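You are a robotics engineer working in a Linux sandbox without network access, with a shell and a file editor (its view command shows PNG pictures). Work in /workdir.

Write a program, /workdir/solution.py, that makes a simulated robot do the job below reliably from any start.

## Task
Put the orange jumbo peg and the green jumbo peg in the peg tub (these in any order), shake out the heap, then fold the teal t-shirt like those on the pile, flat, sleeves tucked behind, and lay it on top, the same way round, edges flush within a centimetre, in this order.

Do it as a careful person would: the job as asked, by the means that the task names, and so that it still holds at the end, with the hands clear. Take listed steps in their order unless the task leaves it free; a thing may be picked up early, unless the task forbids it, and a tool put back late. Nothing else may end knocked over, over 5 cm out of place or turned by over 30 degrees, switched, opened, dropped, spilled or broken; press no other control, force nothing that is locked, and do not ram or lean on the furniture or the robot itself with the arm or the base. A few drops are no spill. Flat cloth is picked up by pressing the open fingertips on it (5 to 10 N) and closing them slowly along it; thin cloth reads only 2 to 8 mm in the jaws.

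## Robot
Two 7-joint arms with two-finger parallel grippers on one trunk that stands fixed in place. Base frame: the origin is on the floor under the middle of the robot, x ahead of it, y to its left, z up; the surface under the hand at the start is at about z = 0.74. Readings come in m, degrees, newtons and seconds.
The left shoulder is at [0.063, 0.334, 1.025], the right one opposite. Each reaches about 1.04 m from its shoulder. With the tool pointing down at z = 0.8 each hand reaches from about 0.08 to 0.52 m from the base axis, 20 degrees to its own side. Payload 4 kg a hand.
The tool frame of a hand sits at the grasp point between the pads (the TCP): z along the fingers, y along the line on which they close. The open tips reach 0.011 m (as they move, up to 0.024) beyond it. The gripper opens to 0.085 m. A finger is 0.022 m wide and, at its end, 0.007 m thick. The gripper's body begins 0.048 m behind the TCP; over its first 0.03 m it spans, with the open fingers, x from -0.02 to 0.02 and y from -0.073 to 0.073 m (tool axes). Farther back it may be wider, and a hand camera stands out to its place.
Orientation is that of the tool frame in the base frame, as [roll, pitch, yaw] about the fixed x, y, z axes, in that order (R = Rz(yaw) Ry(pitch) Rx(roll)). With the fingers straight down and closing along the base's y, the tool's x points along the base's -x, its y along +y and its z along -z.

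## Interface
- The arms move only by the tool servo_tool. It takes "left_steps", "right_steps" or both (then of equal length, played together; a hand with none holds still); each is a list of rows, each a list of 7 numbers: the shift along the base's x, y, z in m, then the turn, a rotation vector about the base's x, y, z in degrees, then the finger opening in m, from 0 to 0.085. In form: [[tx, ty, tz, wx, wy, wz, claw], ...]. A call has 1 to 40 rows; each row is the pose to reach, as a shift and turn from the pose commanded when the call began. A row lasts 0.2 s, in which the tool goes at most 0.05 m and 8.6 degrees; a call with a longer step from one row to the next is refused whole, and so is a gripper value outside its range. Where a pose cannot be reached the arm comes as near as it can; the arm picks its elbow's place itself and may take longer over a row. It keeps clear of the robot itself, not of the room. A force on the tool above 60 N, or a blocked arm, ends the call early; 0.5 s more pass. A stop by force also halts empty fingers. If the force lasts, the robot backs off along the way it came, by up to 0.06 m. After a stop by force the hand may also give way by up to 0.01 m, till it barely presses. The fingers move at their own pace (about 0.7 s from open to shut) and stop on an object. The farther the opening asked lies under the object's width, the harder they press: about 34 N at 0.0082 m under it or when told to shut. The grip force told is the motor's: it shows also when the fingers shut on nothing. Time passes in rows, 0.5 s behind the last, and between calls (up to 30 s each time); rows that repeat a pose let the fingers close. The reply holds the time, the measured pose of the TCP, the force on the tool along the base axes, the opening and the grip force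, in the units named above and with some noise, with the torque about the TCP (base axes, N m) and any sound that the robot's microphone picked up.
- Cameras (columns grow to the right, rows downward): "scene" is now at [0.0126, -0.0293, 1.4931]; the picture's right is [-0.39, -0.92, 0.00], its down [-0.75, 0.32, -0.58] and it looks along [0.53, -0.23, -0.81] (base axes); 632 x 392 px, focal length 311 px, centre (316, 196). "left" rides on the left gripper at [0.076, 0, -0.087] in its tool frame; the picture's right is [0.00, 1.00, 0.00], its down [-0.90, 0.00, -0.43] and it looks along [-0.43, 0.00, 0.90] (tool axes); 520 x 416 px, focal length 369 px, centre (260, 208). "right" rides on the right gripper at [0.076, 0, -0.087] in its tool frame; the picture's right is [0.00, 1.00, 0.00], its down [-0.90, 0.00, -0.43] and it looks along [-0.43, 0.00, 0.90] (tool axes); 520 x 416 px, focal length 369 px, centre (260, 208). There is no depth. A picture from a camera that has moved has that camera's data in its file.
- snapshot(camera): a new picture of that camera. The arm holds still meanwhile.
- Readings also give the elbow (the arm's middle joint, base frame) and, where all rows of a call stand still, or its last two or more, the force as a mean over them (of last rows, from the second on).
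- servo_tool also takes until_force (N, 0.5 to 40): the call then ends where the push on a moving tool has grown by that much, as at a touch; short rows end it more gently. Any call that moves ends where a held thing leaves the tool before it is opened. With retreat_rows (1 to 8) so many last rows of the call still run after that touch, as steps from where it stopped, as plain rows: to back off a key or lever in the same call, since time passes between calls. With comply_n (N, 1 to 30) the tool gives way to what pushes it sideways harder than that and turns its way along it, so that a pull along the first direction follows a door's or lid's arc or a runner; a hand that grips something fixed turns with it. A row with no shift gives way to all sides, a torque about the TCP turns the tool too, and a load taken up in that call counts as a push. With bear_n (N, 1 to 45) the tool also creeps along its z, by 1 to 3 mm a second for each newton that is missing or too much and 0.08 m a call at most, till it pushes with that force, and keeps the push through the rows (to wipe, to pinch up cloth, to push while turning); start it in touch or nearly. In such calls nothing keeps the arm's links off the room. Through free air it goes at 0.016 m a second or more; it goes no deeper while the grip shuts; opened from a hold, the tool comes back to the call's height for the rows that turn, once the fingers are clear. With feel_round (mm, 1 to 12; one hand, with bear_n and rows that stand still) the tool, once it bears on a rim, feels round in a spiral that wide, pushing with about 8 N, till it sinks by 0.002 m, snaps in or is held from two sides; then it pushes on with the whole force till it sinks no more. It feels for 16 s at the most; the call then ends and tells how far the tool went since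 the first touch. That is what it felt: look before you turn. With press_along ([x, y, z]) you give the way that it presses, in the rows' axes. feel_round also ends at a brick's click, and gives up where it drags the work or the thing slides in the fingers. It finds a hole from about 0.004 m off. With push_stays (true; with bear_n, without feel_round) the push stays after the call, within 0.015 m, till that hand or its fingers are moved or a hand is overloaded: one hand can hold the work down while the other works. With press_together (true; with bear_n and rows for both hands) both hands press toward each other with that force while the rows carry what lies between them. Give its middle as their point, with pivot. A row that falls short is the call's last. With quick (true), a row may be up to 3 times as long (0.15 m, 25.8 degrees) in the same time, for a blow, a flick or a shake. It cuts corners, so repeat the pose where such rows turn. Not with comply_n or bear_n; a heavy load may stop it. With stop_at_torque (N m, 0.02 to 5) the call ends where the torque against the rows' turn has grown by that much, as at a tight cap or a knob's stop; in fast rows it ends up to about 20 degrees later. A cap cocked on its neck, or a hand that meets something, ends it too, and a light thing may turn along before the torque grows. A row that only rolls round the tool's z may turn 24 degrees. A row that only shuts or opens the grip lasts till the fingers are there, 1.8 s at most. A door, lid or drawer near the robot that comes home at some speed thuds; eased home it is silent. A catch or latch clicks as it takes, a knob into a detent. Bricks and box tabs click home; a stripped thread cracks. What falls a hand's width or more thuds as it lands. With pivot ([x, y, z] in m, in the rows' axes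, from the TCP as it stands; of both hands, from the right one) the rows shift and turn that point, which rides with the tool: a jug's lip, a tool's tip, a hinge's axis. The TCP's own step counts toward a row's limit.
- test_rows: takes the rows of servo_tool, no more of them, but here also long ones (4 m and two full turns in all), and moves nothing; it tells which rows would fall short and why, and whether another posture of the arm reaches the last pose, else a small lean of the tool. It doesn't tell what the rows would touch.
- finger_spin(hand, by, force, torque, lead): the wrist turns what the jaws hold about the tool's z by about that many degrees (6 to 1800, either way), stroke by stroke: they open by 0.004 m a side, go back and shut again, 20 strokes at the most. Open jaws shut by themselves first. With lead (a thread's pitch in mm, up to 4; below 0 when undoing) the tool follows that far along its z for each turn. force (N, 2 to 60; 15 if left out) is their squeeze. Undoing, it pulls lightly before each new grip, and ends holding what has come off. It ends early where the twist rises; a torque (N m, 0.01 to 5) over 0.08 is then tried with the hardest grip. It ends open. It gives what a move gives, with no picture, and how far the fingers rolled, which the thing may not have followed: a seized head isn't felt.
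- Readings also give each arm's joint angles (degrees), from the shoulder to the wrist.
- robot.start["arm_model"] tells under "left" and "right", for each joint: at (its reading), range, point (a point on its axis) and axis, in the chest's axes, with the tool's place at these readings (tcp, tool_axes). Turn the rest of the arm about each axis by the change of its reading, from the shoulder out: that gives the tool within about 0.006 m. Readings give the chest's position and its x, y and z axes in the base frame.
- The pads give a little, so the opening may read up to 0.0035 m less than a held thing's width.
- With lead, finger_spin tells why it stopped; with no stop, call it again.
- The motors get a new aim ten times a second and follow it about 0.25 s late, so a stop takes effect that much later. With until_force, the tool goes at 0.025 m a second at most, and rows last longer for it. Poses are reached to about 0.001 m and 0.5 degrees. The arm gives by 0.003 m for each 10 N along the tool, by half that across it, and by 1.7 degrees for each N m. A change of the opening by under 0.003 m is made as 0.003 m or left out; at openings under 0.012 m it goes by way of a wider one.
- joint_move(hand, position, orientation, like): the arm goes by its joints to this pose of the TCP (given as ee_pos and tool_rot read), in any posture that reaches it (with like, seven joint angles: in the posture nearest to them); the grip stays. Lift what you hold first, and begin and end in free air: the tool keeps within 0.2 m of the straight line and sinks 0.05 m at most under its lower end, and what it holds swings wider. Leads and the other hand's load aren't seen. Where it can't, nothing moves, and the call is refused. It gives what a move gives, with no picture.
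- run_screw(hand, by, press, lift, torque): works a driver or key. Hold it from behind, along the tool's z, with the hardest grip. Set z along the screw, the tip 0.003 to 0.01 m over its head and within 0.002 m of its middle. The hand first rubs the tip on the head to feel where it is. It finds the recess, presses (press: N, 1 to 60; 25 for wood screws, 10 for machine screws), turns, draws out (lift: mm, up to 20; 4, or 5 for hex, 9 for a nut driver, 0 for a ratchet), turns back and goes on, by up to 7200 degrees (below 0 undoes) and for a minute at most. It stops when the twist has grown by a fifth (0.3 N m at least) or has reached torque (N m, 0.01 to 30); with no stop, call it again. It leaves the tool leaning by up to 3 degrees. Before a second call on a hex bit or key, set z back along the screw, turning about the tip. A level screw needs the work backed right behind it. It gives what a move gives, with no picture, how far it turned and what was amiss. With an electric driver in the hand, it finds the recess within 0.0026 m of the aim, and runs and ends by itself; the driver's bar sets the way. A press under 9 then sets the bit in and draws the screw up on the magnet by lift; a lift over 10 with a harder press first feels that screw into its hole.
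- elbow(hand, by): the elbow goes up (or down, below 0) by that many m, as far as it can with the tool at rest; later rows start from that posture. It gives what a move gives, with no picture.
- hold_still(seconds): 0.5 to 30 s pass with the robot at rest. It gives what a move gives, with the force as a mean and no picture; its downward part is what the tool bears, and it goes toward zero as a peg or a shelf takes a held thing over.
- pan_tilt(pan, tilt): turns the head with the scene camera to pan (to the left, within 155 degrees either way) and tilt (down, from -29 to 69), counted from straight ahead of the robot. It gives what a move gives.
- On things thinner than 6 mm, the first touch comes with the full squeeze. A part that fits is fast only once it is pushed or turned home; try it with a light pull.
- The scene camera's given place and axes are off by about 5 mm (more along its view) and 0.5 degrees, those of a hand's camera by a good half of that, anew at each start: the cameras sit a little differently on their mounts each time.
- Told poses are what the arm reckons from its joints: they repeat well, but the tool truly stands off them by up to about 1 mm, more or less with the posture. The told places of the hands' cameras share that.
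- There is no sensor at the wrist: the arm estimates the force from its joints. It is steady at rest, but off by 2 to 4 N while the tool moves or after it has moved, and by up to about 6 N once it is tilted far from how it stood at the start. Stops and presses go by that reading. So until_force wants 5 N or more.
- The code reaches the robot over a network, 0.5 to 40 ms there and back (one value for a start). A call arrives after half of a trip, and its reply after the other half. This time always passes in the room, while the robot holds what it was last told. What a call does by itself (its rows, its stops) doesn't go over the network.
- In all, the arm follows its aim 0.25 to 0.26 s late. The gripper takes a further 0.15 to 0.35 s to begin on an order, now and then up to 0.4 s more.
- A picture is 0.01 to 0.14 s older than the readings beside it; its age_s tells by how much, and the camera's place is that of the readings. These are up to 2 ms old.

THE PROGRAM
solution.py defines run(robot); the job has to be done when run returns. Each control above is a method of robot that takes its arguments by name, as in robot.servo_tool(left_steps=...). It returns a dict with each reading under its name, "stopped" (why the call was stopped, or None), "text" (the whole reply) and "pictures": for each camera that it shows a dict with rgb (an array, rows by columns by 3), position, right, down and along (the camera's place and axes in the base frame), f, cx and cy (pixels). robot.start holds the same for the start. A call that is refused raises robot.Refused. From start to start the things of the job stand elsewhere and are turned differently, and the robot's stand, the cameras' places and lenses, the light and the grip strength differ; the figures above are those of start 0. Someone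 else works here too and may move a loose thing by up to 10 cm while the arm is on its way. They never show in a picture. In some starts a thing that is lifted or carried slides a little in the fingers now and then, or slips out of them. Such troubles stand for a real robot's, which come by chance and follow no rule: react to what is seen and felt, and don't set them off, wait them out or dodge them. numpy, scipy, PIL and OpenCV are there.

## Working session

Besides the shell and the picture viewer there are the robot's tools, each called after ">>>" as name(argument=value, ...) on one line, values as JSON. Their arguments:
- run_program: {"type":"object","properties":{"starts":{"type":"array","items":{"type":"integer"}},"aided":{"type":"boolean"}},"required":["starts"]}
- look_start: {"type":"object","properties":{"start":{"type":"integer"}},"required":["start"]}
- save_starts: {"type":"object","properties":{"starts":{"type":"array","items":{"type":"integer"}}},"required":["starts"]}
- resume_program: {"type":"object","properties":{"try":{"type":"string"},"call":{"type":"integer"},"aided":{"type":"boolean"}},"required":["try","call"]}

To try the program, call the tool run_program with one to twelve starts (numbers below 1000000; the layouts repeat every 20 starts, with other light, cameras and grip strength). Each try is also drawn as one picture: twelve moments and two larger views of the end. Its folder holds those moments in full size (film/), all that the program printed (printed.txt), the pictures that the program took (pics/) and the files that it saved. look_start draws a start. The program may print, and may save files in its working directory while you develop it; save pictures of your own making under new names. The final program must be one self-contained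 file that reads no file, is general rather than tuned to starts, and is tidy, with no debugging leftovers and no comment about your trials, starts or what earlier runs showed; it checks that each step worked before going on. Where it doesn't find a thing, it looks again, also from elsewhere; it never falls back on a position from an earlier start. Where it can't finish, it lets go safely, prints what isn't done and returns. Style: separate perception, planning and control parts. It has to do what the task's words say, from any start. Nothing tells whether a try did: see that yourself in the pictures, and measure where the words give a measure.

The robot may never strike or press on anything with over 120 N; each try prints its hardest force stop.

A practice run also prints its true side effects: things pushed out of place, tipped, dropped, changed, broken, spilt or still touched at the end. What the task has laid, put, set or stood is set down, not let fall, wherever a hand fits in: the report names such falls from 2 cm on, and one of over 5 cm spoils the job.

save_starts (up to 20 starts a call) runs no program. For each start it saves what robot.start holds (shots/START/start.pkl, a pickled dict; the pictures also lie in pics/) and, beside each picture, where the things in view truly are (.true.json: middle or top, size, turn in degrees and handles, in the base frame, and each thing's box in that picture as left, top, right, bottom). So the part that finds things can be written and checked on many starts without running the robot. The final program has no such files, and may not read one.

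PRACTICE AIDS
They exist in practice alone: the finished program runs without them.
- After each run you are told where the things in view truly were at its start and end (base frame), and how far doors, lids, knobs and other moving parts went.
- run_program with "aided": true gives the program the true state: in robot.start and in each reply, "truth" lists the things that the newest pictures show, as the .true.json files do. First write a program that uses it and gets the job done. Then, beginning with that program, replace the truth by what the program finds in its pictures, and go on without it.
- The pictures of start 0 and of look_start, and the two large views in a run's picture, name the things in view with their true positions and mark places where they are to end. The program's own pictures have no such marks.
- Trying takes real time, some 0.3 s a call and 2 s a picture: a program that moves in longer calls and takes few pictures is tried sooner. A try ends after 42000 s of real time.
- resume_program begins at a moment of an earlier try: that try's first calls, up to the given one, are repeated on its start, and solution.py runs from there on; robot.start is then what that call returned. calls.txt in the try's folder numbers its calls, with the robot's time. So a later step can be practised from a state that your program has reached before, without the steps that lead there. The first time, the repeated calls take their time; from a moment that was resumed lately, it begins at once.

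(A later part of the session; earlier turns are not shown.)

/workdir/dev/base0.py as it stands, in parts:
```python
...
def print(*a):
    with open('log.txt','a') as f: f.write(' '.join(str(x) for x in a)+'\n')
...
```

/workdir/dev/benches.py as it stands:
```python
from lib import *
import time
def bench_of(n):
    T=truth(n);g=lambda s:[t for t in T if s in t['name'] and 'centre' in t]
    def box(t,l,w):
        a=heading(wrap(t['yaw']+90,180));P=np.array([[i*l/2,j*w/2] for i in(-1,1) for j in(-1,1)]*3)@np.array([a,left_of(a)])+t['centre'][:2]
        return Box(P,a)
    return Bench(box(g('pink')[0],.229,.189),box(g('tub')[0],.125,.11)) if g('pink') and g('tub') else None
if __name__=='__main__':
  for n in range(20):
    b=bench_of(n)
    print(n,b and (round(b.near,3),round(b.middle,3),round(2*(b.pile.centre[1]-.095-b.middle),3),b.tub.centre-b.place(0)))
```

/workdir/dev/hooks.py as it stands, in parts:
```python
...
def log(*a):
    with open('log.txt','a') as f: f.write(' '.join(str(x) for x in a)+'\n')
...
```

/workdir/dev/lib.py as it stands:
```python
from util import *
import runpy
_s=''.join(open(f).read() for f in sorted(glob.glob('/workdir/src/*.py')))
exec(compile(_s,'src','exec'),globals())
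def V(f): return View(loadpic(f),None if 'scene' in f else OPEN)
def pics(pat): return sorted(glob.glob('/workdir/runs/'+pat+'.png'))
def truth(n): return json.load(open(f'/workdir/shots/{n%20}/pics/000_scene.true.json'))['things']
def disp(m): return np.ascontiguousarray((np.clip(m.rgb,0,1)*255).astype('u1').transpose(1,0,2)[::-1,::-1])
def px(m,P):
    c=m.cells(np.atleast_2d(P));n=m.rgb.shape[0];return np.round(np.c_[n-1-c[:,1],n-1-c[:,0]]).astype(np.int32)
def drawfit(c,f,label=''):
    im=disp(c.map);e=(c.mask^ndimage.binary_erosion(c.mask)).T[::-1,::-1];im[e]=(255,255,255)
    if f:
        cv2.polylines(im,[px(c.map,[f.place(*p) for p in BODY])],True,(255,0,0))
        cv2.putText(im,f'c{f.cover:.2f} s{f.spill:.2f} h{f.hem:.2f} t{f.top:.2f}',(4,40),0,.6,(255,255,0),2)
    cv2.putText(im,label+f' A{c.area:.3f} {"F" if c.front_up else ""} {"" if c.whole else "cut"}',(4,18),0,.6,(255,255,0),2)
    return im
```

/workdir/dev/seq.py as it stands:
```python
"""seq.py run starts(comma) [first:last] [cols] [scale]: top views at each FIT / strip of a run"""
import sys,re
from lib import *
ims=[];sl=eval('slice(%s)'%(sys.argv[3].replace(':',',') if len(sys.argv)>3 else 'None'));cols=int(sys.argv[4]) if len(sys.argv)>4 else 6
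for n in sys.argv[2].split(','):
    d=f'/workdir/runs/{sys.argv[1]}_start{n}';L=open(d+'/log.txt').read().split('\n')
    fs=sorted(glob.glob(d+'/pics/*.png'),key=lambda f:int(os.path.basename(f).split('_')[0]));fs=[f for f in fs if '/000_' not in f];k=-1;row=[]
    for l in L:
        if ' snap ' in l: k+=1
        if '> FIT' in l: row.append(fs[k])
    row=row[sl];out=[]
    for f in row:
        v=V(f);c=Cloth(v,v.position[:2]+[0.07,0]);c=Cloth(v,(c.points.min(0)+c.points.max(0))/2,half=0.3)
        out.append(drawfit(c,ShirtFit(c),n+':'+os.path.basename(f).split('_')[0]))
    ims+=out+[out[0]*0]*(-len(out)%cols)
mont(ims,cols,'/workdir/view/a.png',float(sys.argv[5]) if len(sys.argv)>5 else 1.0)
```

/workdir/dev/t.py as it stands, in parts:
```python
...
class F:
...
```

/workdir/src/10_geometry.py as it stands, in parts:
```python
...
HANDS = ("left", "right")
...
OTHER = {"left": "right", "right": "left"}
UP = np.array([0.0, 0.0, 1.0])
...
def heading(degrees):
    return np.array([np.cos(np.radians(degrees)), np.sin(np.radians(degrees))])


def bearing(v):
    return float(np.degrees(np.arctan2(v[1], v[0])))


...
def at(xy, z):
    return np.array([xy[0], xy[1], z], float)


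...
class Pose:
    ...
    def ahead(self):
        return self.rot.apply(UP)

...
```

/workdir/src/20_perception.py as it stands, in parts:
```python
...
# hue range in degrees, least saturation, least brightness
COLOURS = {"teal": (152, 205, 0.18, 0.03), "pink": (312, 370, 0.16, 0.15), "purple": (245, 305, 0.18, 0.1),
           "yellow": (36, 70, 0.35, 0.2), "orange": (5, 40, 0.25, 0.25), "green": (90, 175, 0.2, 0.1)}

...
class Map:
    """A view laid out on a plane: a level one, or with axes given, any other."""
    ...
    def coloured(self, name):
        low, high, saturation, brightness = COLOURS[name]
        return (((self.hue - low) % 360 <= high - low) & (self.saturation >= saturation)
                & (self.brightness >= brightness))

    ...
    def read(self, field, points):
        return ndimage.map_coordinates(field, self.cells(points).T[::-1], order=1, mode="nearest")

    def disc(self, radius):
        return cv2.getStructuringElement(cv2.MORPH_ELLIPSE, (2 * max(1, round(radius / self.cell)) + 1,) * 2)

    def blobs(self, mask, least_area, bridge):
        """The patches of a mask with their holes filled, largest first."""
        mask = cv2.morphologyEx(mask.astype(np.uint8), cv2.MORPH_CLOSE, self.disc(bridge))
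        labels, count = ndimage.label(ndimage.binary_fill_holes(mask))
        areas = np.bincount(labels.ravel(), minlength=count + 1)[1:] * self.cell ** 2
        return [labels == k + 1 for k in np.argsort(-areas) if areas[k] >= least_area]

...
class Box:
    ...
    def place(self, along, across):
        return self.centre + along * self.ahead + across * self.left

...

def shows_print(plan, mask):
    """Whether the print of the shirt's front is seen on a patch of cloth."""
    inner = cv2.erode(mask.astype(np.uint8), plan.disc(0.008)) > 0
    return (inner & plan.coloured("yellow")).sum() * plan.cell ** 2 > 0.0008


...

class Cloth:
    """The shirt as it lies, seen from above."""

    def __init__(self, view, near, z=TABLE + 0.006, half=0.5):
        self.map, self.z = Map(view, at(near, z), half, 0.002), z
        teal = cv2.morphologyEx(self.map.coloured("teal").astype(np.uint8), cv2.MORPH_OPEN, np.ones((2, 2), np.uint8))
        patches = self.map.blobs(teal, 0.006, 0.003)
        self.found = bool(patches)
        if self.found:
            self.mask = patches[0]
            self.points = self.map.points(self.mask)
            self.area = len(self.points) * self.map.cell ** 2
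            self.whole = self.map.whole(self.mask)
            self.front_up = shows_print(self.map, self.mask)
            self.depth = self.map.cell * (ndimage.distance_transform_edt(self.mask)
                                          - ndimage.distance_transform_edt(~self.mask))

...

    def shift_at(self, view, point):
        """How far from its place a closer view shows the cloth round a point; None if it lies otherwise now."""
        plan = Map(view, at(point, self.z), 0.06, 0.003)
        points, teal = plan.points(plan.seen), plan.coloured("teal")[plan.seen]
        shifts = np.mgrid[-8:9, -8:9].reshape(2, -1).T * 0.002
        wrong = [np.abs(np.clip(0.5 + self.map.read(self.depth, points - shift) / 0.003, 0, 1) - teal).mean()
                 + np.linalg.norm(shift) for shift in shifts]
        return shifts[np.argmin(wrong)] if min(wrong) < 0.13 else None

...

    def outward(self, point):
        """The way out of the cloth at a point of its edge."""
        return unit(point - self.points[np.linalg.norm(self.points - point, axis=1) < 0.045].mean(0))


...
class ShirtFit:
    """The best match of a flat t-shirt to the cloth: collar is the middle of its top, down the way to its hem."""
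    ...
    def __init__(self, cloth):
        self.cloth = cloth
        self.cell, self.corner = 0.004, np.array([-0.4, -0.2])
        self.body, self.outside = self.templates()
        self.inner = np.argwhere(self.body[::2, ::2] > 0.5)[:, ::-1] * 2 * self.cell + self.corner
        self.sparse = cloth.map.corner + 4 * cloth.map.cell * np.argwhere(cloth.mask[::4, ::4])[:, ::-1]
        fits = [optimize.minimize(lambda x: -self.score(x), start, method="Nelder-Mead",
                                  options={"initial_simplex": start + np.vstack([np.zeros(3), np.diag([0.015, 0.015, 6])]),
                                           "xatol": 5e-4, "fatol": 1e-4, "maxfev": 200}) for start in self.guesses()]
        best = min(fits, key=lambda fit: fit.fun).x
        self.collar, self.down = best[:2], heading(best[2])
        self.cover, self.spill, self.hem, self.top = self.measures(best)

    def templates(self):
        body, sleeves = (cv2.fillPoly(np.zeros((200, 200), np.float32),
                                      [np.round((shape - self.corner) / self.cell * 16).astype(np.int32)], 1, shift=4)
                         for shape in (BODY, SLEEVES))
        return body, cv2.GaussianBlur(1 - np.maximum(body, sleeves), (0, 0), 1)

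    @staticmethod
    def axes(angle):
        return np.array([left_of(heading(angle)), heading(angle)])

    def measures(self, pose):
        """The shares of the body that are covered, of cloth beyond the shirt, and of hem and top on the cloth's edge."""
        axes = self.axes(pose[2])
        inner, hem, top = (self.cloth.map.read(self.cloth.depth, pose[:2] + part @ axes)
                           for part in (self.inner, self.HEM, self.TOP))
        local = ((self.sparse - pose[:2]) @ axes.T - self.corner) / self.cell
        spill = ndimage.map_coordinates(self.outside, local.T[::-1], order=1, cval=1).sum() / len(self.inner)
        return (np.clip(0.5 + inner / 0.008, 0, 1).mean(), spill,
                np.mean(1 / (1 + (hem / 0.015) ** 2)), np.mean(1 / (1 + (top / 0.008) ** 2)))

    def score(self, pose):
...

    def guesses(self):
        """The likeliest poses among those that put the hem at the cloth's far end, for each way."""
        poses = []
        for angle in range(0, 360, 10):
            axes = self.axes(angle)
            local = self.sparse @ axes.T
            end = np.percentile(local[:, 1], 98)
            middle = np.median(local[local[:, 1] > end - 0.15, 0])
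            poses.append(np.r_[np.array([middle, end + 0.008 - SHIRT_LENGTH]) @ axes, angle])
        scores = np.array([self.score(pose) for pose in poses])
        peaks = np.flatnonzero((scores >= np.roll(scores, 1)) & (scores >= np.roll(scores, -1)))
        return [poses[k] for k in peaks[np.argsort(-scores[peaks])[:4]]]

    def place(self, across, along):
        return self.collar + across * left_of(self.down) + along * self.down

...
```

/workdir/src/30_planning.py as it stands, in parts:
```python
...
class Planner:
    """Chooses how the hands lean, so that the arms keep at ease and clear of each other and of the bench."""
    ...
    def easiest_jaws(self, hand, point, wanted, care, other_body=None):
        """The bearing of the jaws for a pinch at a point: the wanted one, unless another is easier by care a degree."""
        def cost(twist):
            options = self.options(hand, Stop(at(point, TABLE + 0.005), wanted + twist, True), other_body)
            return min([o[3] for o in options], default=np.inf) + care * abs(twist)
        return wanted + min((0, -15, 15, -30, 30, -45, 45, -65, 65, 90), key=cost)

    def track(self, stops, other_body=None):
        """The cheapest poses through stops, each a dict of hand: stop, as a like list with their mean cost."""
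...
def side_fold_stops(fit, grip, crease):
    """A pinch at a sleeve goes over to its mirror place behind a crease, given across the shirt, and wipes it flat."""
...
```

View /workdir/view/b.png

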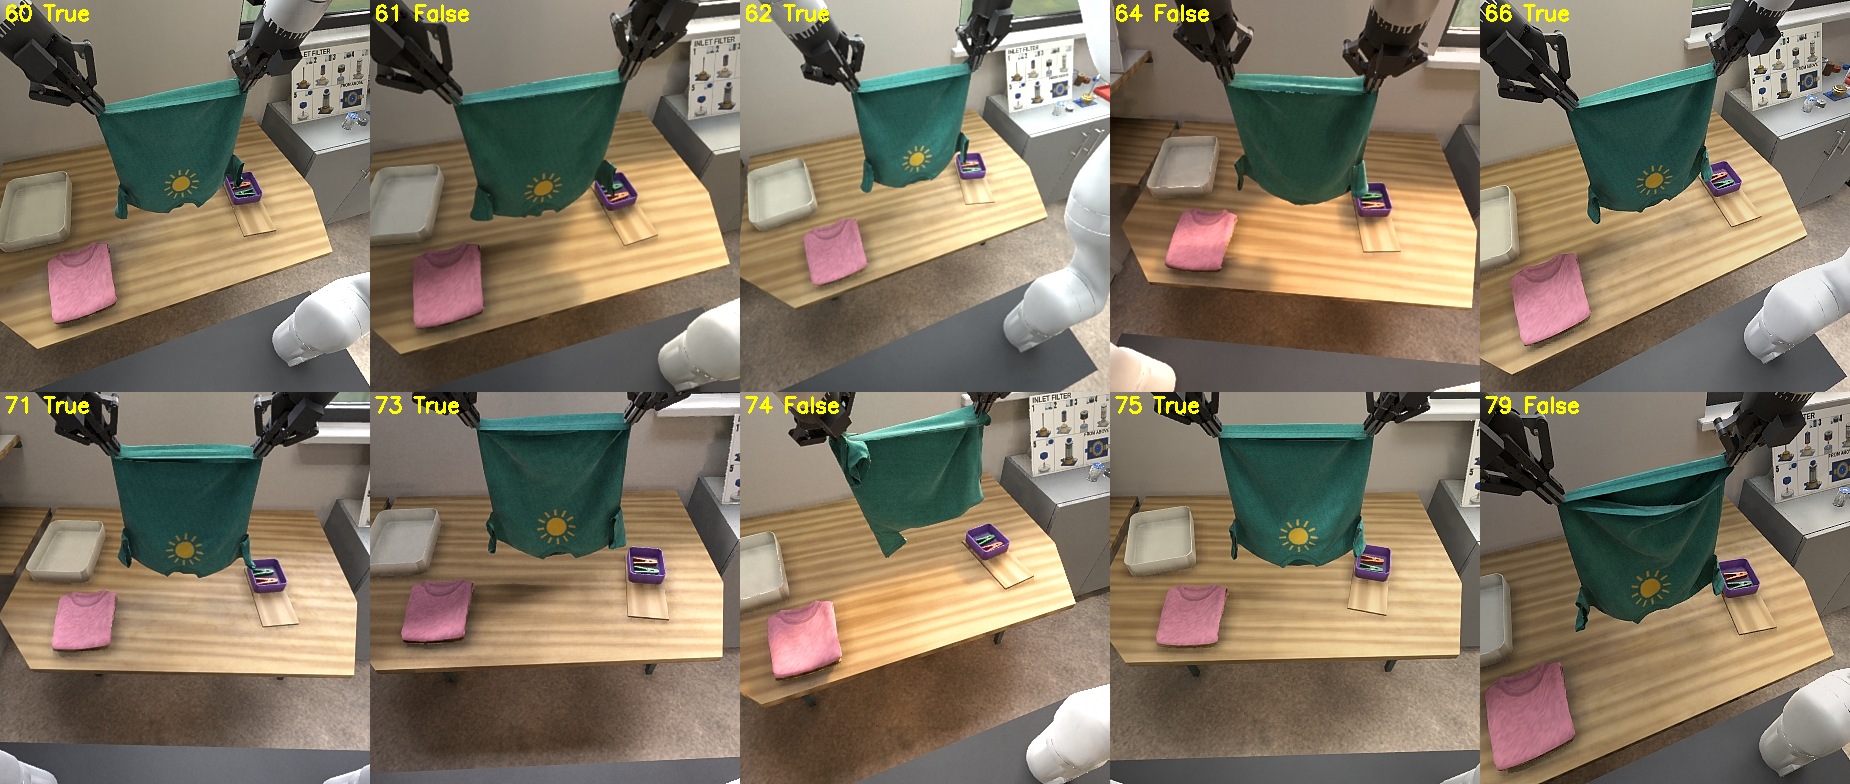

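View /workdir/view/a.png

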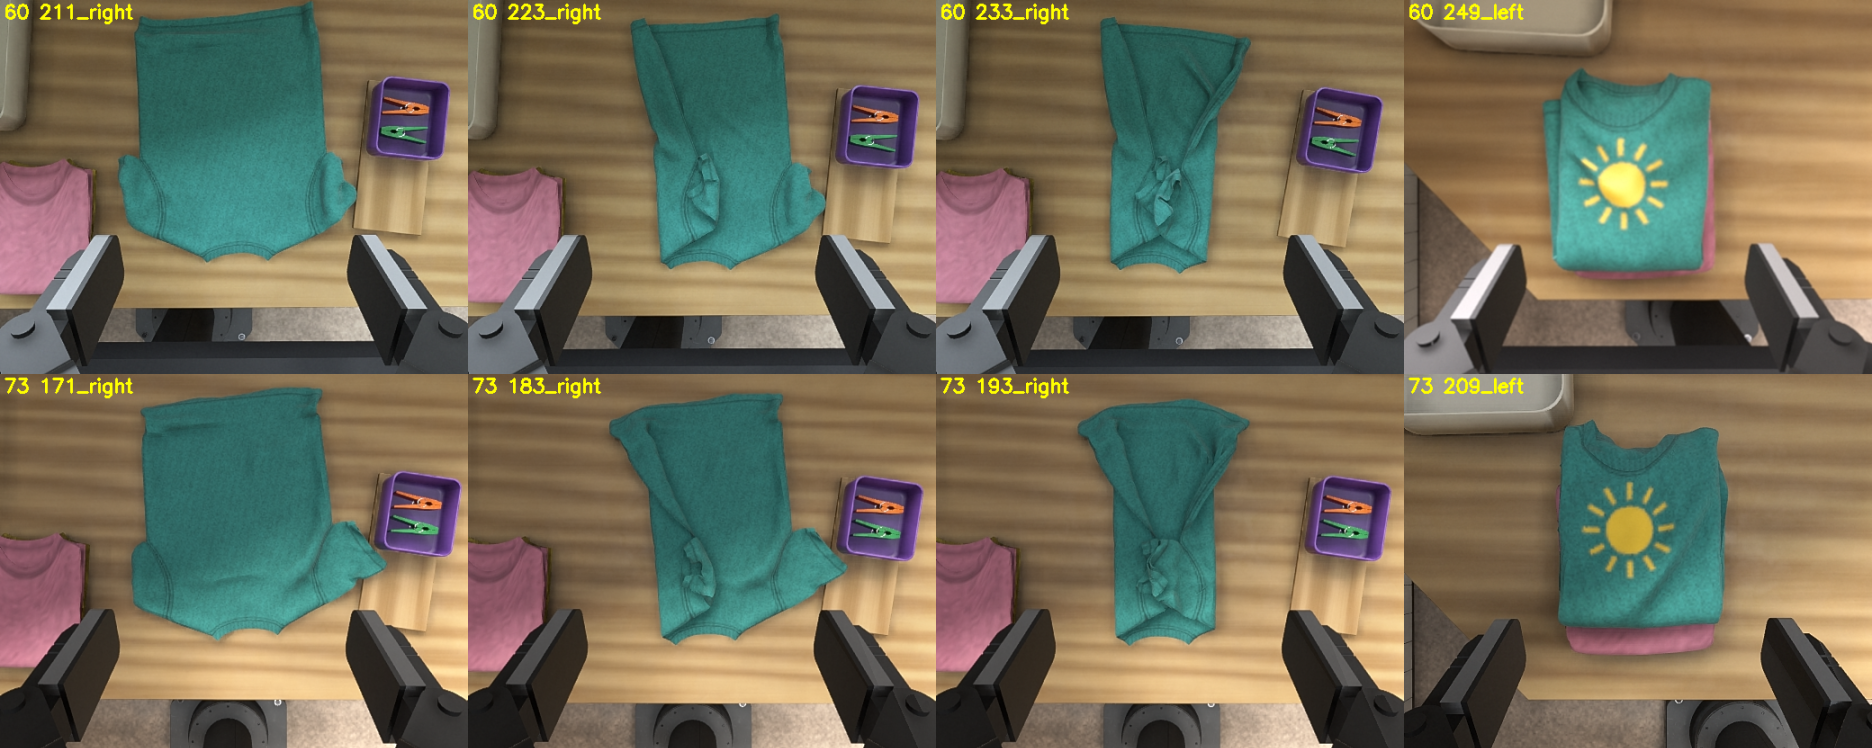

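```bash
cd /workdir; grep -A2 STRIP runs/017_start{60,73}/log.txt | cut -c1-260; cat > dev/t2.py <<'E'
exec(open('t.py').read().split('for n in')[0])
for n in (19,4,6,11,13,14,15,17,2):
    P=Planner(K);b=P.bench=bench_of(n);out=f'{n} '
    fin=b.place(max(0,.33-b.near)+.42,.015);f=F(fin-.42*heading(5),5)
    for side in (1,-1):
        for near in HANDS:
            S={}
            for h,g in ((near,f.place(side*.17,.13)),(OTHER[near],f.place(side*.145,.40))):
                j=P.easiest_jaws(h,g,95,.004);st=side_fold_stops(f,g,side*.1)
                for s in st: s.jaws=j
                S[h]=st
            T,c=P.track([{h:S[h][k] for h in HANDS} for k in range(len(st))])
            out+=f"| s{side} near {near[0]}: {c:.1f} ({S[near][0].jaws-95},{S[OTHER[near]][0].jaws-95}) "
            if T: out+='lean '+','.join(str(round(np.degrees(np.arccos(-T[0][h].ahead[2])))) for h in (near,OTHER[near]))
    print(out)
E
cd dev; python3 t2.py; python3 seq.py 017 64,66,74,75 0:6
```

```text
runs/017_start60/log.txt:  > STRIP [ 0.552 -0.141] -3.7238821931713035 0.4261823830722401 [[0.085 0.086 0.086 0.087 0.086 0.087 0.087 0.088 0.088 0.09  0.088 0.087 0.095 0.11  0.115 0.123 0.126 0.133]
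runs/017_start60/log.txt- [0.084 0.085 0.086 0.087 0.088 0.088 0.089 0.09  0.089 0.085 0.095 0.1   0.105 0.109 0.114 0.117 0.118 0.12 ]]
runs/017_start60/log.txt-  > track (0.9, {'l': [15, 15, 15, 21, 21, 15, 21, 15, 15, 21, 33, 33, 15, 15, 21], 'r': [28, 28, 28, 31, 31, 28, 28, 28, 28, 31, 40, 46, 46, 40, 31]}) 
--
runs/017_start73/log.txt:  > STRIP [ 0.724 -0.021] 1.1510281574924608 0.4177903053746015 [[0.084 0.085 0.085 0.086 0.086 0.086 0.087 0.085 0.086 0.086 0.086 0.093 0.107 0.116 0.126 0.128 0.149 0.139]
runs/017_start73/log.txt- [0.088 0.088 0.087 0.087 0.086 0.086 0.086 0.087 0.087 0.086 0.086 0.089 0.101 0.111 0.118 0.13  0.143 0.133]]
runs/017_start73/log.txt-  > track (1.29, {'l': [15, 15, 15, 33, 33, 21, 21, 15, 15, 21, 21, 21, 15, 15, 15], 'r': [28, 28, 28, 40, 51, 51, 40, 31, 28, 28, 28, 31, 31, 40, 40]}) 
[[-175.0, 175.0], [-126.0, 126.0], [-175.0, 175.0], [2.0, 145.0], [-175.0, 175.0], [-117.0, 117.0], [-175.0, 175.0]]/workdir/dev/t2.py:14: RuntimeWarning: invalid value encountered in arccos
  if T: out+='lean '+','.join(str(round(np.degrees(np.arccos(-T[0][h].ahead[2])))) for h in (near,OTHER[near]))
Traceback (most recent call last):
  File "/workdir/dev/t2.py", line 14, in <module>
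    if T: out+='lean '+','.join(str(round(np.degrees(np.arccos(-T[0][h].ahead[2])))) for h in (near,OTHER[near]))
                       ~~~~~~~~^^^^^^^^^^^^^^^^^^^^^^^^^^^^^^^^^^^^^^^^^^^^^^^^^^^^^^^^^^^^^^^^^^^^^^^^^^^^^^^^^^
  File "/workdir/dev/t2.py", line 14, in <genexpr>
    if T: out+='lean '+','.join(str(round(np.degrees(np.arccos(-T[0][h].ahead[2])))) for h in (near,OTHER[near]))
                                    ~~~~~^^^^^^^^^^^^^^^^^^^^^^^^^^^^^^^^^^^^^^^^^^
ValueError: cannot convert float NaN to integer
```

View /workdir/view/a.png

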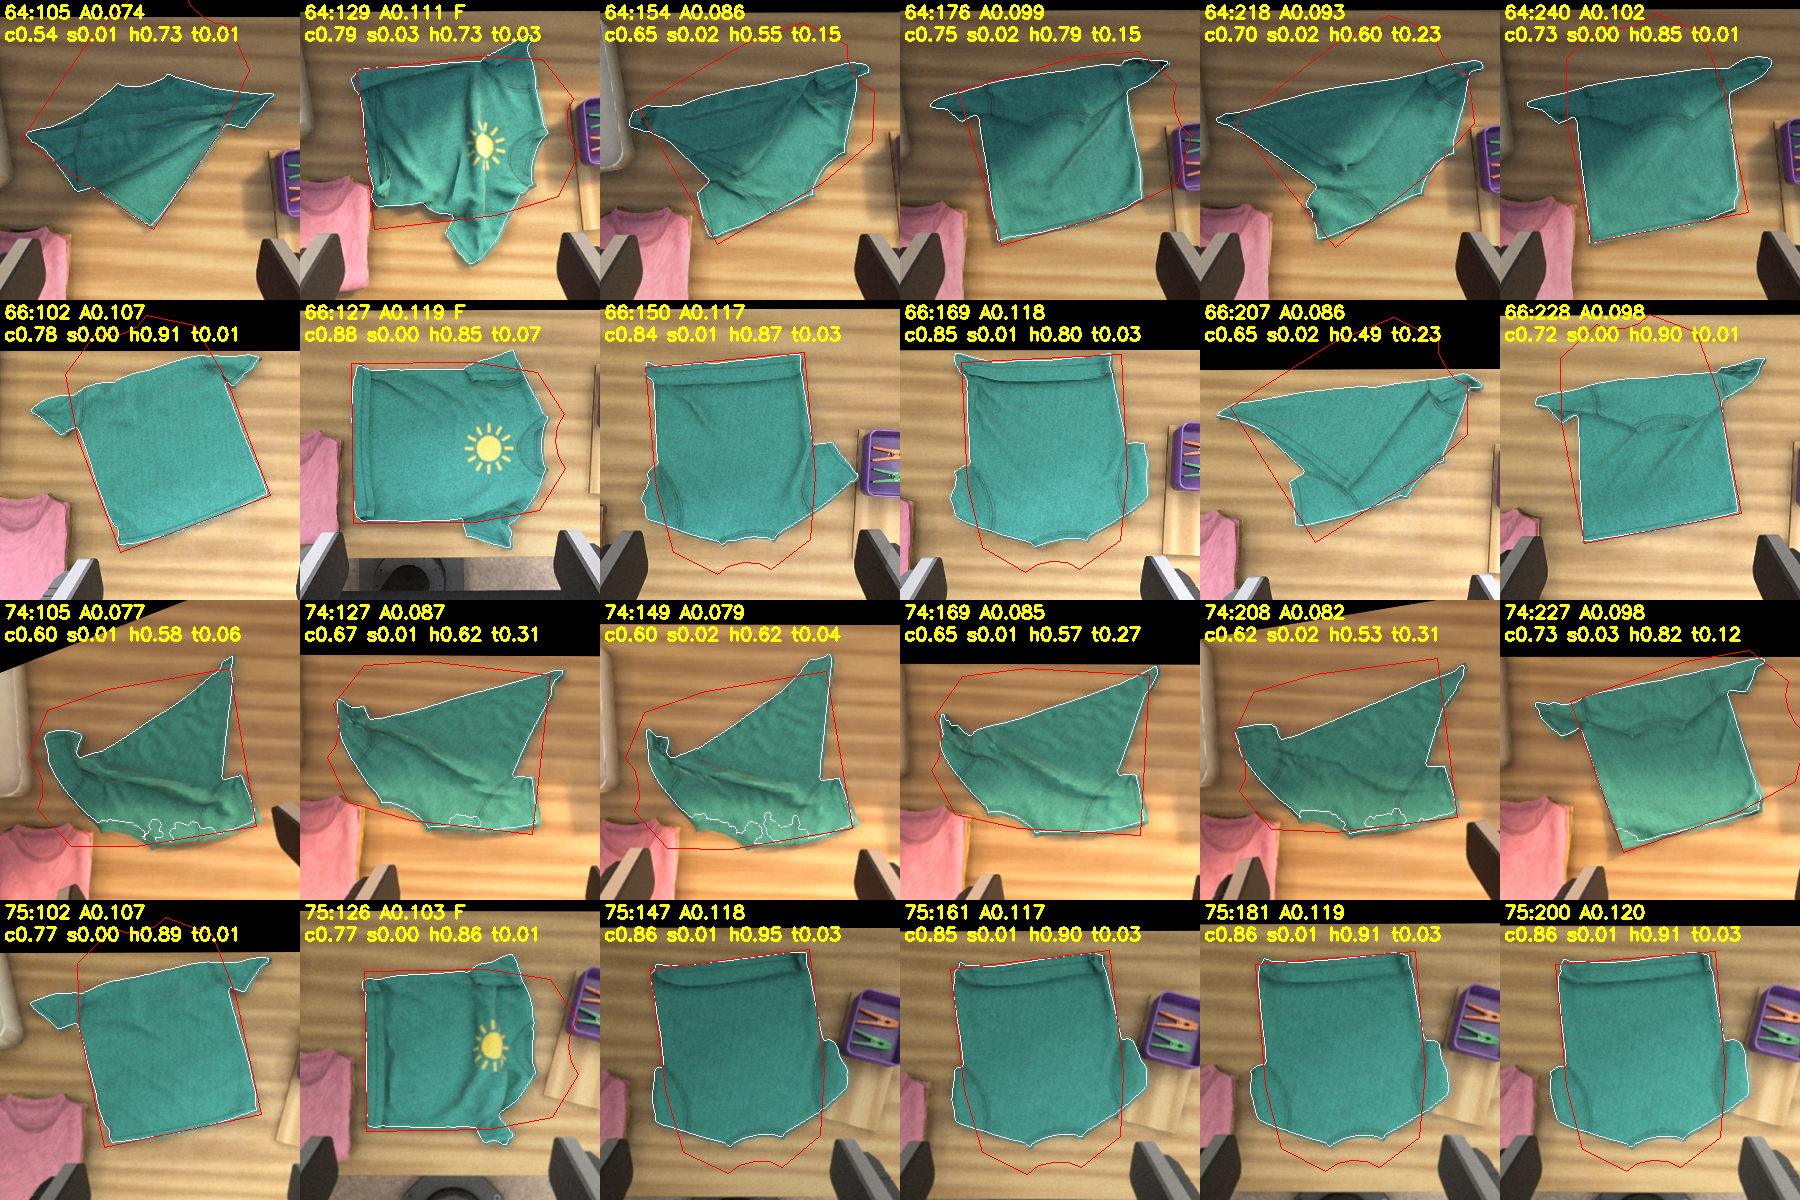

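```bash
cd /workdir; grep -E -A2 "bear_n|FIT|until_force': 5" runs/017_start74/log.txt | grep -E "FIT|^ +[lr] |until|bear" | cut -c1-100 | sed -n '14,44p'; cd dev; sed -i 's/np.arccos(-T\[0\]\[h\].ahead\[2\])/np.arccos(min(1,-T[0][h].ahead[2]))/' t2.py; python3 t2.py
```

```text
  > FIT area 0.077 front False cover 0.60 spill 0.006 hem 0.58 top 0.06 down -80 collar [0.735 0.157
#87 servo 11 {'bear_n': 7.3, 'press_along': [0, 0, -1]} t=227.9 real=1531 
      l [0.814 0.102 0.769] F [-1.2, -0.2, 7.3] gap 0.006 6.9 q [ 25  74   0  34  24  60 114]
      r [ 0.961 -0.228  0.767] F [1.2, 0.3, 7.5] gap 0.006 7.0 q [ 7 78  0 32  6 30 -9]
#89 servo 13 {'until_force': 5} t=234.6 real=1627 STOP stopped in row 11 (right hand): the force on 
      l [0.593 0.02  1.203] F [-0.4, -4.3, 0.2] gap 0.006 6.8 q [ 14  24 -25  56   8  72 139]
      r [ 0.596 -0.442  1.204] F [1.8, 2.7, 0.6] gap 0.0057 5.5 q [ -7  24   6  48   1  94 -10]
  > FIT area 0.087 front False cover 0.67 spill 0.009 hem 0.62 top 0.31 down -96 collar [0.783 0.103
#104 servo 11 {'bear_n': 7.0, 'press_along': [0, 0, -1]} t=286.3 real=1934 
      l [0.829 0.079 0.768] F [-0.6, -4.0, 7.1] gap 0.0044 32.2 q [ 22  75   1  29  10  58 -33]
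      r [ 0.889 -0.343  0.77 ] F [2.1, 1.6, 7.0] gap 0.0065 3.8 q [  2  73   2  36   6  46 -19]
#106 servo 7 {'until_force': 5} t=293.2 real=2027 STOP stopped in row 7 (right hand): the force on t
      l [0.59  0.029 1.204] F [-1.6, -6.0, -0.4] gap 0.0047 32.9 q [ 39  24   1  54  17  78 -36]
      r [ 0.598 -0.457  1.203] F [0.8, 3.2, -0.9] gap 0.0036 35.8 q [-11  25   1  46   2  94 -10]
  > FIT area 0.079 front False cover 0.60 spill 0.015 hem 0.62 top 0.05 down -81 collar [0.722 0.135
#123 servo 11 {'bear_n': 7.0, 'press_along': [0, 0, -1]} t=343.9 real=2229 
      l [0.807 0.087 0.768] F [0.6, -2.5, 6.9] gap 0.0044 36.0 q [ 29  68   2  53  39  41 -78]
      r [ 0.957 -0.251  0.766] F [2.4, 2.0, 6.4] gap 0.0029 26.8 q [  8  78   1  34  17  30 -27]
#125 servo 13 {'until_force': 5} t=351.7 real=2357 STOP stopped in row 13 (left hand): the force on 
      l [0.594 0.034 1.204] F [0.4, -5.9, -1.1] gap 0.0044 35.5 q [  7  25 -32  56   7  73 -32]
      r [ 0.598 -0.451  1.204] F [0.8, 3.4, -0.3] gap 0.0029 26.6 q [ -9  26   1  46   4  96 -19]
  > FIT area 0.085 front False cover 0.65 spill 0.008 hem 0.57 top 0.27 down -93 collar [0.78  0.111
#138 servo 15 {'bear_n': 7.0, 'press_along': [0, 0, -1]} t=386.6 real=2633 
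      r [ 0.903 -0.316  0.77 ] F [0.0, 1.5, 7.0] gap 0.0031 25.0 q [ 2 75  0 30  2 50 -6]
#146 servo 11 {'bear_n': 7.0, 'press_along': [0, 0, -1]} t=410.8 real=2909 
      l [ 0.725 -0.183  0.768] F [-0.7, -3.8, 7.3] gap 0.0029 36.1 q [ 40  76   0  30   8  50 -19]
#156 servo 11 {'bear_n': 7.0, 'press_along': [0, 0, -1]} t=442.8 real=3333 
      r [ 0.69  -0.295  0.766] F [0.1, -0.9, 6.6] gap 0.0073 4.9 q [  4  59   2  62  -1  58 -83]
#158 servo 14 {'until_force': 5} t=449.5 real=3407 STOP stopped in row 14 (left hand): the force on 
      l [0.594 0.042 1.181] F [-0.7, -4.8, -0.4] gap 0.0029 36.0 q [ 35  20   3  65   8  66 -20]
      r [ 0.596 -0.471  1.176] F [2.2, 2.3, -2.0] gap 0.0044 35.9 q [-21  26  -2  50  -8  92 -53]
[[-175.0, 175.0], [-126.0, 126.0], [-175.0, 175.0], [2.0, 145.0], [-175.0, 175.0], [-117.0, 117.0], [-175.0, 175.0]]
19 | s1 near l: 0.7 (0,0) lean 5,5| s1 near r: 0.9 (0,0) lean 5,10| s-1 near l: 0.7 (-30,0) lean 20,15| s-1 near r: 1.0 (0,-45) lean 0,45
4 | s1 near l: 0.8 (0,15) lean 5,25| s1 near r: 0.6 (0,0) lean 5,5| s-1 near l: 0.8 (0,0) lean 15,15| s-1 near r: 0.8 (0,-15) lean 0,20
6 | s1 near l: 0.7 (0,0) lean 5,5| s1 near r: 1.0 (0,-15) lean 5,10| s-1 near l: 0.5 (-45,0) lean 25,10| s-1 near r: 1.3 (0,-45) lean 0,50
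11 | s1 near l: 1.1 (0,15) lean 10,35| s1 near r: 0.8 (0,0) lean 15,20| s-1 near l: 1.1 (0,0) lean 25,25| s-1 near r: 0.9 (0,-30) lean 0,30
13 | s1 near l: 1.5 (0,15) lean 20,40| s1 near r: 1.2 (0,0) lean 30,20| s-1 near l: 1.1 (-45,0) lean 30,25| s-1 near r: 1.9 (0,-30) lean 15,50
14 | s1 near l: 1.3 (0,0) lean 25,20| s1 near r: 1.3 (0,-30) lean 10,25| s-1 near l: 0.9 (-45,0) lean 35,15| s-1 near r: inf (0,0) 
15 | s1 near l: 1.2 (0,15) lean 10,35| s1 near r: 1.0 (0,0) lean 25,15| s-1 near l: 1.1 (-30,0) lean 25,20| s-1 near r: 1.2 (0,-30) lean 5,40
17 | s1 near l: 1.1 (0,0) lean 15,10| s1 near r: 1.2 (0,-15) lean 10,20| s-1 near l: 0.7 (-45,0) lean 30,15| s-1 near r: 1.9 (0,-45) lean 0,55
2 | s1 near l: 1.1 (0,0) lean 15,10| s1 near r: 1.2 (0,-15) lean 10,20| s-1 near l: 0.7 (-45,0) lean 30,15| s-1 near r: 1.7 (0,-45) lean 0,55
```

```bash
cd /workdir; python3 - <<'E'
def sub(f,a,b,n=1):
    s=open(f).read();assert s.count(a)>=1,(f,a);open(f,'w').write(s.replace(a,b,n))
def cut(f,a,b,new):
    s=open(f).read();i=s.index(a);j=s.index(b,i) if b else len(s);open(f,'w').write(s[:i]+new+s[j:])
P='src/20_perception.py';L='src/30_planning.py';J='src/50_job.py'
sub(P,'''COLOURS = {"teal": (152, 205, 0.18, 0.03), "pink": (312, 370, 0.16, 0.15), "purple": (245, 305, 0.18, 0.1),
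           "yellow": (36, 70, 0.35, 0.2), "orange": (5, 40, 0.25, 0.25), "green": (90, 175, 0.2, 0.1)}''',
'''COLOURS = {"teal": (150, 205, 0.18, 0.03), "sunlit teal": (115, 205, 0.16, 0.03), "pink": (312, 370, 0.16, 0.15),
           "purple": (245, 305, 0.18, 0.1), "yellow": (22, 70, 0.35, 0.15), "orange": (5, 40, 0.25, 0.25),
           "green": (90, 175, 0.2, 0.1)}''')
cut(P,'def shows_print','class Cloth','''def shirt_mask(plan):
    """The largest patch of teal cloth, or None."""
    cloth = cv2.morphologyEx(plan.coloured("sunlit teal").astype(np.uint8), cv2.MORPH_OPEN, np.ones((2, 2), np.uint8))
    teal = plan.coloured("teal")
    return next((patch for patch in plan.blobs(cloth, 0.006, 0.003) if teal[patch].mean() > 0.15), None)


def find_print(plan, mask):
    """The middle of the print on the shirt's front, or None where it doesn't show."""
    inner = cv2.erode(mask.astype(np.uint8), plan.disc(0.008)) > 0
    points = plan.points(inner & plan.coloured("yellow"))
    return np.median(points, 0) if len(points) * plan.cell ** 2 > 0.0009 else None


def hangs_front_on(view, middle, line):
    """Whether the print is seen on a shirt that hangs round a place, with its width along a line."""
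    plan = Map(view, middle, 0.24, 0.003, (at(line, 0.0), UP))
    mask = shirt_mask(plan)
    return mask is not None and find_print(plan, mask) is not None


''')
cut(P,'        teal = cv2.morphologyEx(self.map','            self.points = self.map','''        self.mask = shirt_mask(self.map)
        self.found = self.mask is not None
        if self.found:
''')
sub(P,'''            self.front_up = shows_print(self.map, self.mask)
''','''            self.emblem = find_print(self.map, self.mask)
            self.front_up = self.emblem is not None
''')
cut(P,'    def shift_at','    def outward','')
sub(P,'''        self.cover, self.spill, self.hem, self.top = self.measures(best)
''','''        self.cover, self.spill, self.hem, _ = self.measures(best)
        slid = max((best + at(by * self.down, 0.0) for by in np.arange(0, 0.1, 0.005)), key=self.top_score)
        slid = self.refine(slid, self.top_score, 0.4)
        self.neck, self.top = slid[:2], self.top_score(slid)
        self.turn_up = float((self.neck - self.collar) @ self.down)
''')
cut(P,'        fits = [optimize','        self.collar, self.down','''        best = max((self.refine(guess, self.score, 1.0) for guess in self.guesses()), key=self.score)
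''')
sub(P,'''    def templates(self):''','''    @staticmethod
    def refine(pose, score, stride):
        simplex = pose + stride * np.vstack([np.zeros(3), np.diag([0.015, 0.015, 6])])
        return optimize.minimize(lambda x: -score(x), pose, method="Nelder-Mead",
                                 options={"initial_simplex": simplex, "xatol": 5e-4, "fatol": 1e-4, "maxfev": 200}).x

    def templates(self):''')
cut(P,'    def measures','    def guesses','''    def on_edge(self, part, pose, within):
        depth = self.cloth.map.read(self.cloth.depth, pose[:2] + part @ self.axes(pose[2]))
        return float(np.mean(1 / (1 + (depth / within) ** 2)))

    def top_score(self, pose):
        return self.on_edge(self.TOP, pose, 0.005)

    def measures(self, pose):
        """The shares of the body that are covered, of cloth beyond the shirt, and of hem and top on the cloth's edge."""
        axes = self.axes(pose[2])
        inner = self.cloth.map.read(self.cloth.depth, pose[:2] + self.inner @ axes)
        local = ((self.sparse - pose[:2]) @ axes.T - self.corner) / self.cell
        spill = ndimage.map_coordinates(self.outside, local.T[::-1], order=1, cval=1).sum() / len(self.inner)
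        return (np.clip(0.5 + inner / 0.008, 0, 1).mean(), spill,
                self.on_edge(self.HEM, pose, 0.015), self.on_edge(self.TOP, pose, 0.008))

    def score(self, pose):
        cover, spill, hem, top = self.measures(pose)
        return cover - 2.5 * spill + 0.7 * hem + 0.15 * top ** 2

''')
E
cat > dev/fits.py <<'E'
import sys
from lib import *
out=[]
for d in sorted(glob.glob(f'/workdir/runs/{sys.argv[1]}_start*')):
    n=d.split('start')[1];L=open(d+'/log.txt').read().split('\n')
    fs=sorted(glob.glob(d+'/pics/*.png'),key=lambda f:int(os.path.basename(f).split('_')[0]));fs=[f for f in fs if '/000_' not in f];k=-1;row=[]
    for l in L:
        if ' snap ' in l: k+=1
        if '> FIT' in l: row.append(fs[k])
    s=n
    for f in row[:6]:
        v=V(f);c=Cloth(v,v.position[:2]+[0.07,0]);F=ShirtFit(c)
        s+=f" |{os.path.basename(f)[:3]}{'F' if c.front_up else ' '} c{F.cover*100:.0f} s{F.spill*1000:2.0f} h{F.hem*100:.0f} t{F.top*100:.0f} u{F.turn_up*1000:3.0f} d{bearing(F.down):4.0f}"
    print(s)
E
cd dev; python3 fits.py 017
```

```text
60 |105F c68 s24 h59 t38 u 32 d-101 |125  c72 s 3 h95 t41 u118 d-179 |148F c84 s 2 h95 t74 u 53 d  91 |171  c85 s 5 h89 t61 u 47 d   8 |193  c91 s 9 h88 t64 u 22 d   3 |211  c98 s18 h93 t73 u -3 d   4
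61 |107F c69 s27 h61 t39 u 19 d-106 |129  c72 s 3 h89 t39 u107 d-171 |153F c88 s 4 h90 t75 u 35 d   5 |172F c88 s 5 h92 t70 u 35 d   5 |191F c89 s 4 h95 t70 u 36 d   5 |210F c78 s 3 h95 t31 u 73 d  88
62 |105  c67 s28 h61 t37 u 39 d -97 |126  c74 s 3 h96 t38 u109 d-177 |149F c85 s 4 h91 t83 u 48 d  92 |169  c79 s15 h93 t70 u 80 d   5 |209  c68 s30 h53 t40 u  1 d -96 |228  c77 s 4 h94 t39 u 95 d-172
64 |105  c54 s10 h74 t59 u168 d 145 |129  c79 s28 h73 t72 u 74 d  96 |154  c66 s20 h56 t36 u 43 d 120 |176  c75 s30 h91 t44 u102 d 100 |218  c70 s30 h62 t36 u  3 d 126 |240  c74 s 4 h86 t36 u 99 d-169
66 |102  c78 s 4 h92 t35 u 83 d-159 |127F c89 s 3 h86 t78 u 28 d  91 |150  c84 s 7 h89 t66 u 51 d   5 |169  c85 s13 h81 t62 u 45 d   3 |207  c66 s20 h51 t33 u-30 d 122 |228  c72 s 4 h91 t37 u104 d-169
71 |116  c61 s17 h63 t34 u 67 d 118 |136  c76 s 4 h93 t36 u 96 d-174 |159F c81 s 1 h93 t66 u 69 d  90 |180  c80 s20 h91 t75 u 74 d   5 |199  c80 s18 h88 t71 u 72 d   6 |217  c82 s17 h92 t68 u 66 d   7
73 |103F c76 s46 h66 t38 u 40 d -95 |126  c74 s 4 h88 t40 u101 d-173 |150F c87 s 3 h88 t76 u 40 d  94 |171  c95 s 4 h89 t77 u  3 d   6
74 |105  c66 s10 h65 t61 u 71 d -80 |127  c70 s13 h63 t26 u  1 d -96 |149  c66 s22 h66 t62 u 71 d -79 |169  c67 s11 h60 t40 u 42 d -91 |208  c67 s22 h57 t35 u 52 d -83 |227  c73 s 3 h84 t39 u101 d-166
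75 |102  c78 s 3 h91 t39 u 86 d-167 |126F c78 s 2 h88 t69 u 73 d  91 |147  c87 s 9 h96 t70 u 49 d   7 |161  c85 s 7 h92 t70 u 51 d   8 |181  c87 s 9 h92 t72 u 47 d   5 |200  c87 s 9 h92 t70 u 45 d   5
79 |103  c80 s 6 h97 t39 u 83 d-162 |126F c88 s 3 h83 t63 u 24 d   3 |148F c88 s 3 h77 t78 u 21 d   6 |169  c82 s 5 h97 t37 u 72 d-176 |190F c92 s 3 h92 t71 u 18 d   7 |211F c92 s 3 h95 t71 u 20 d  89
```

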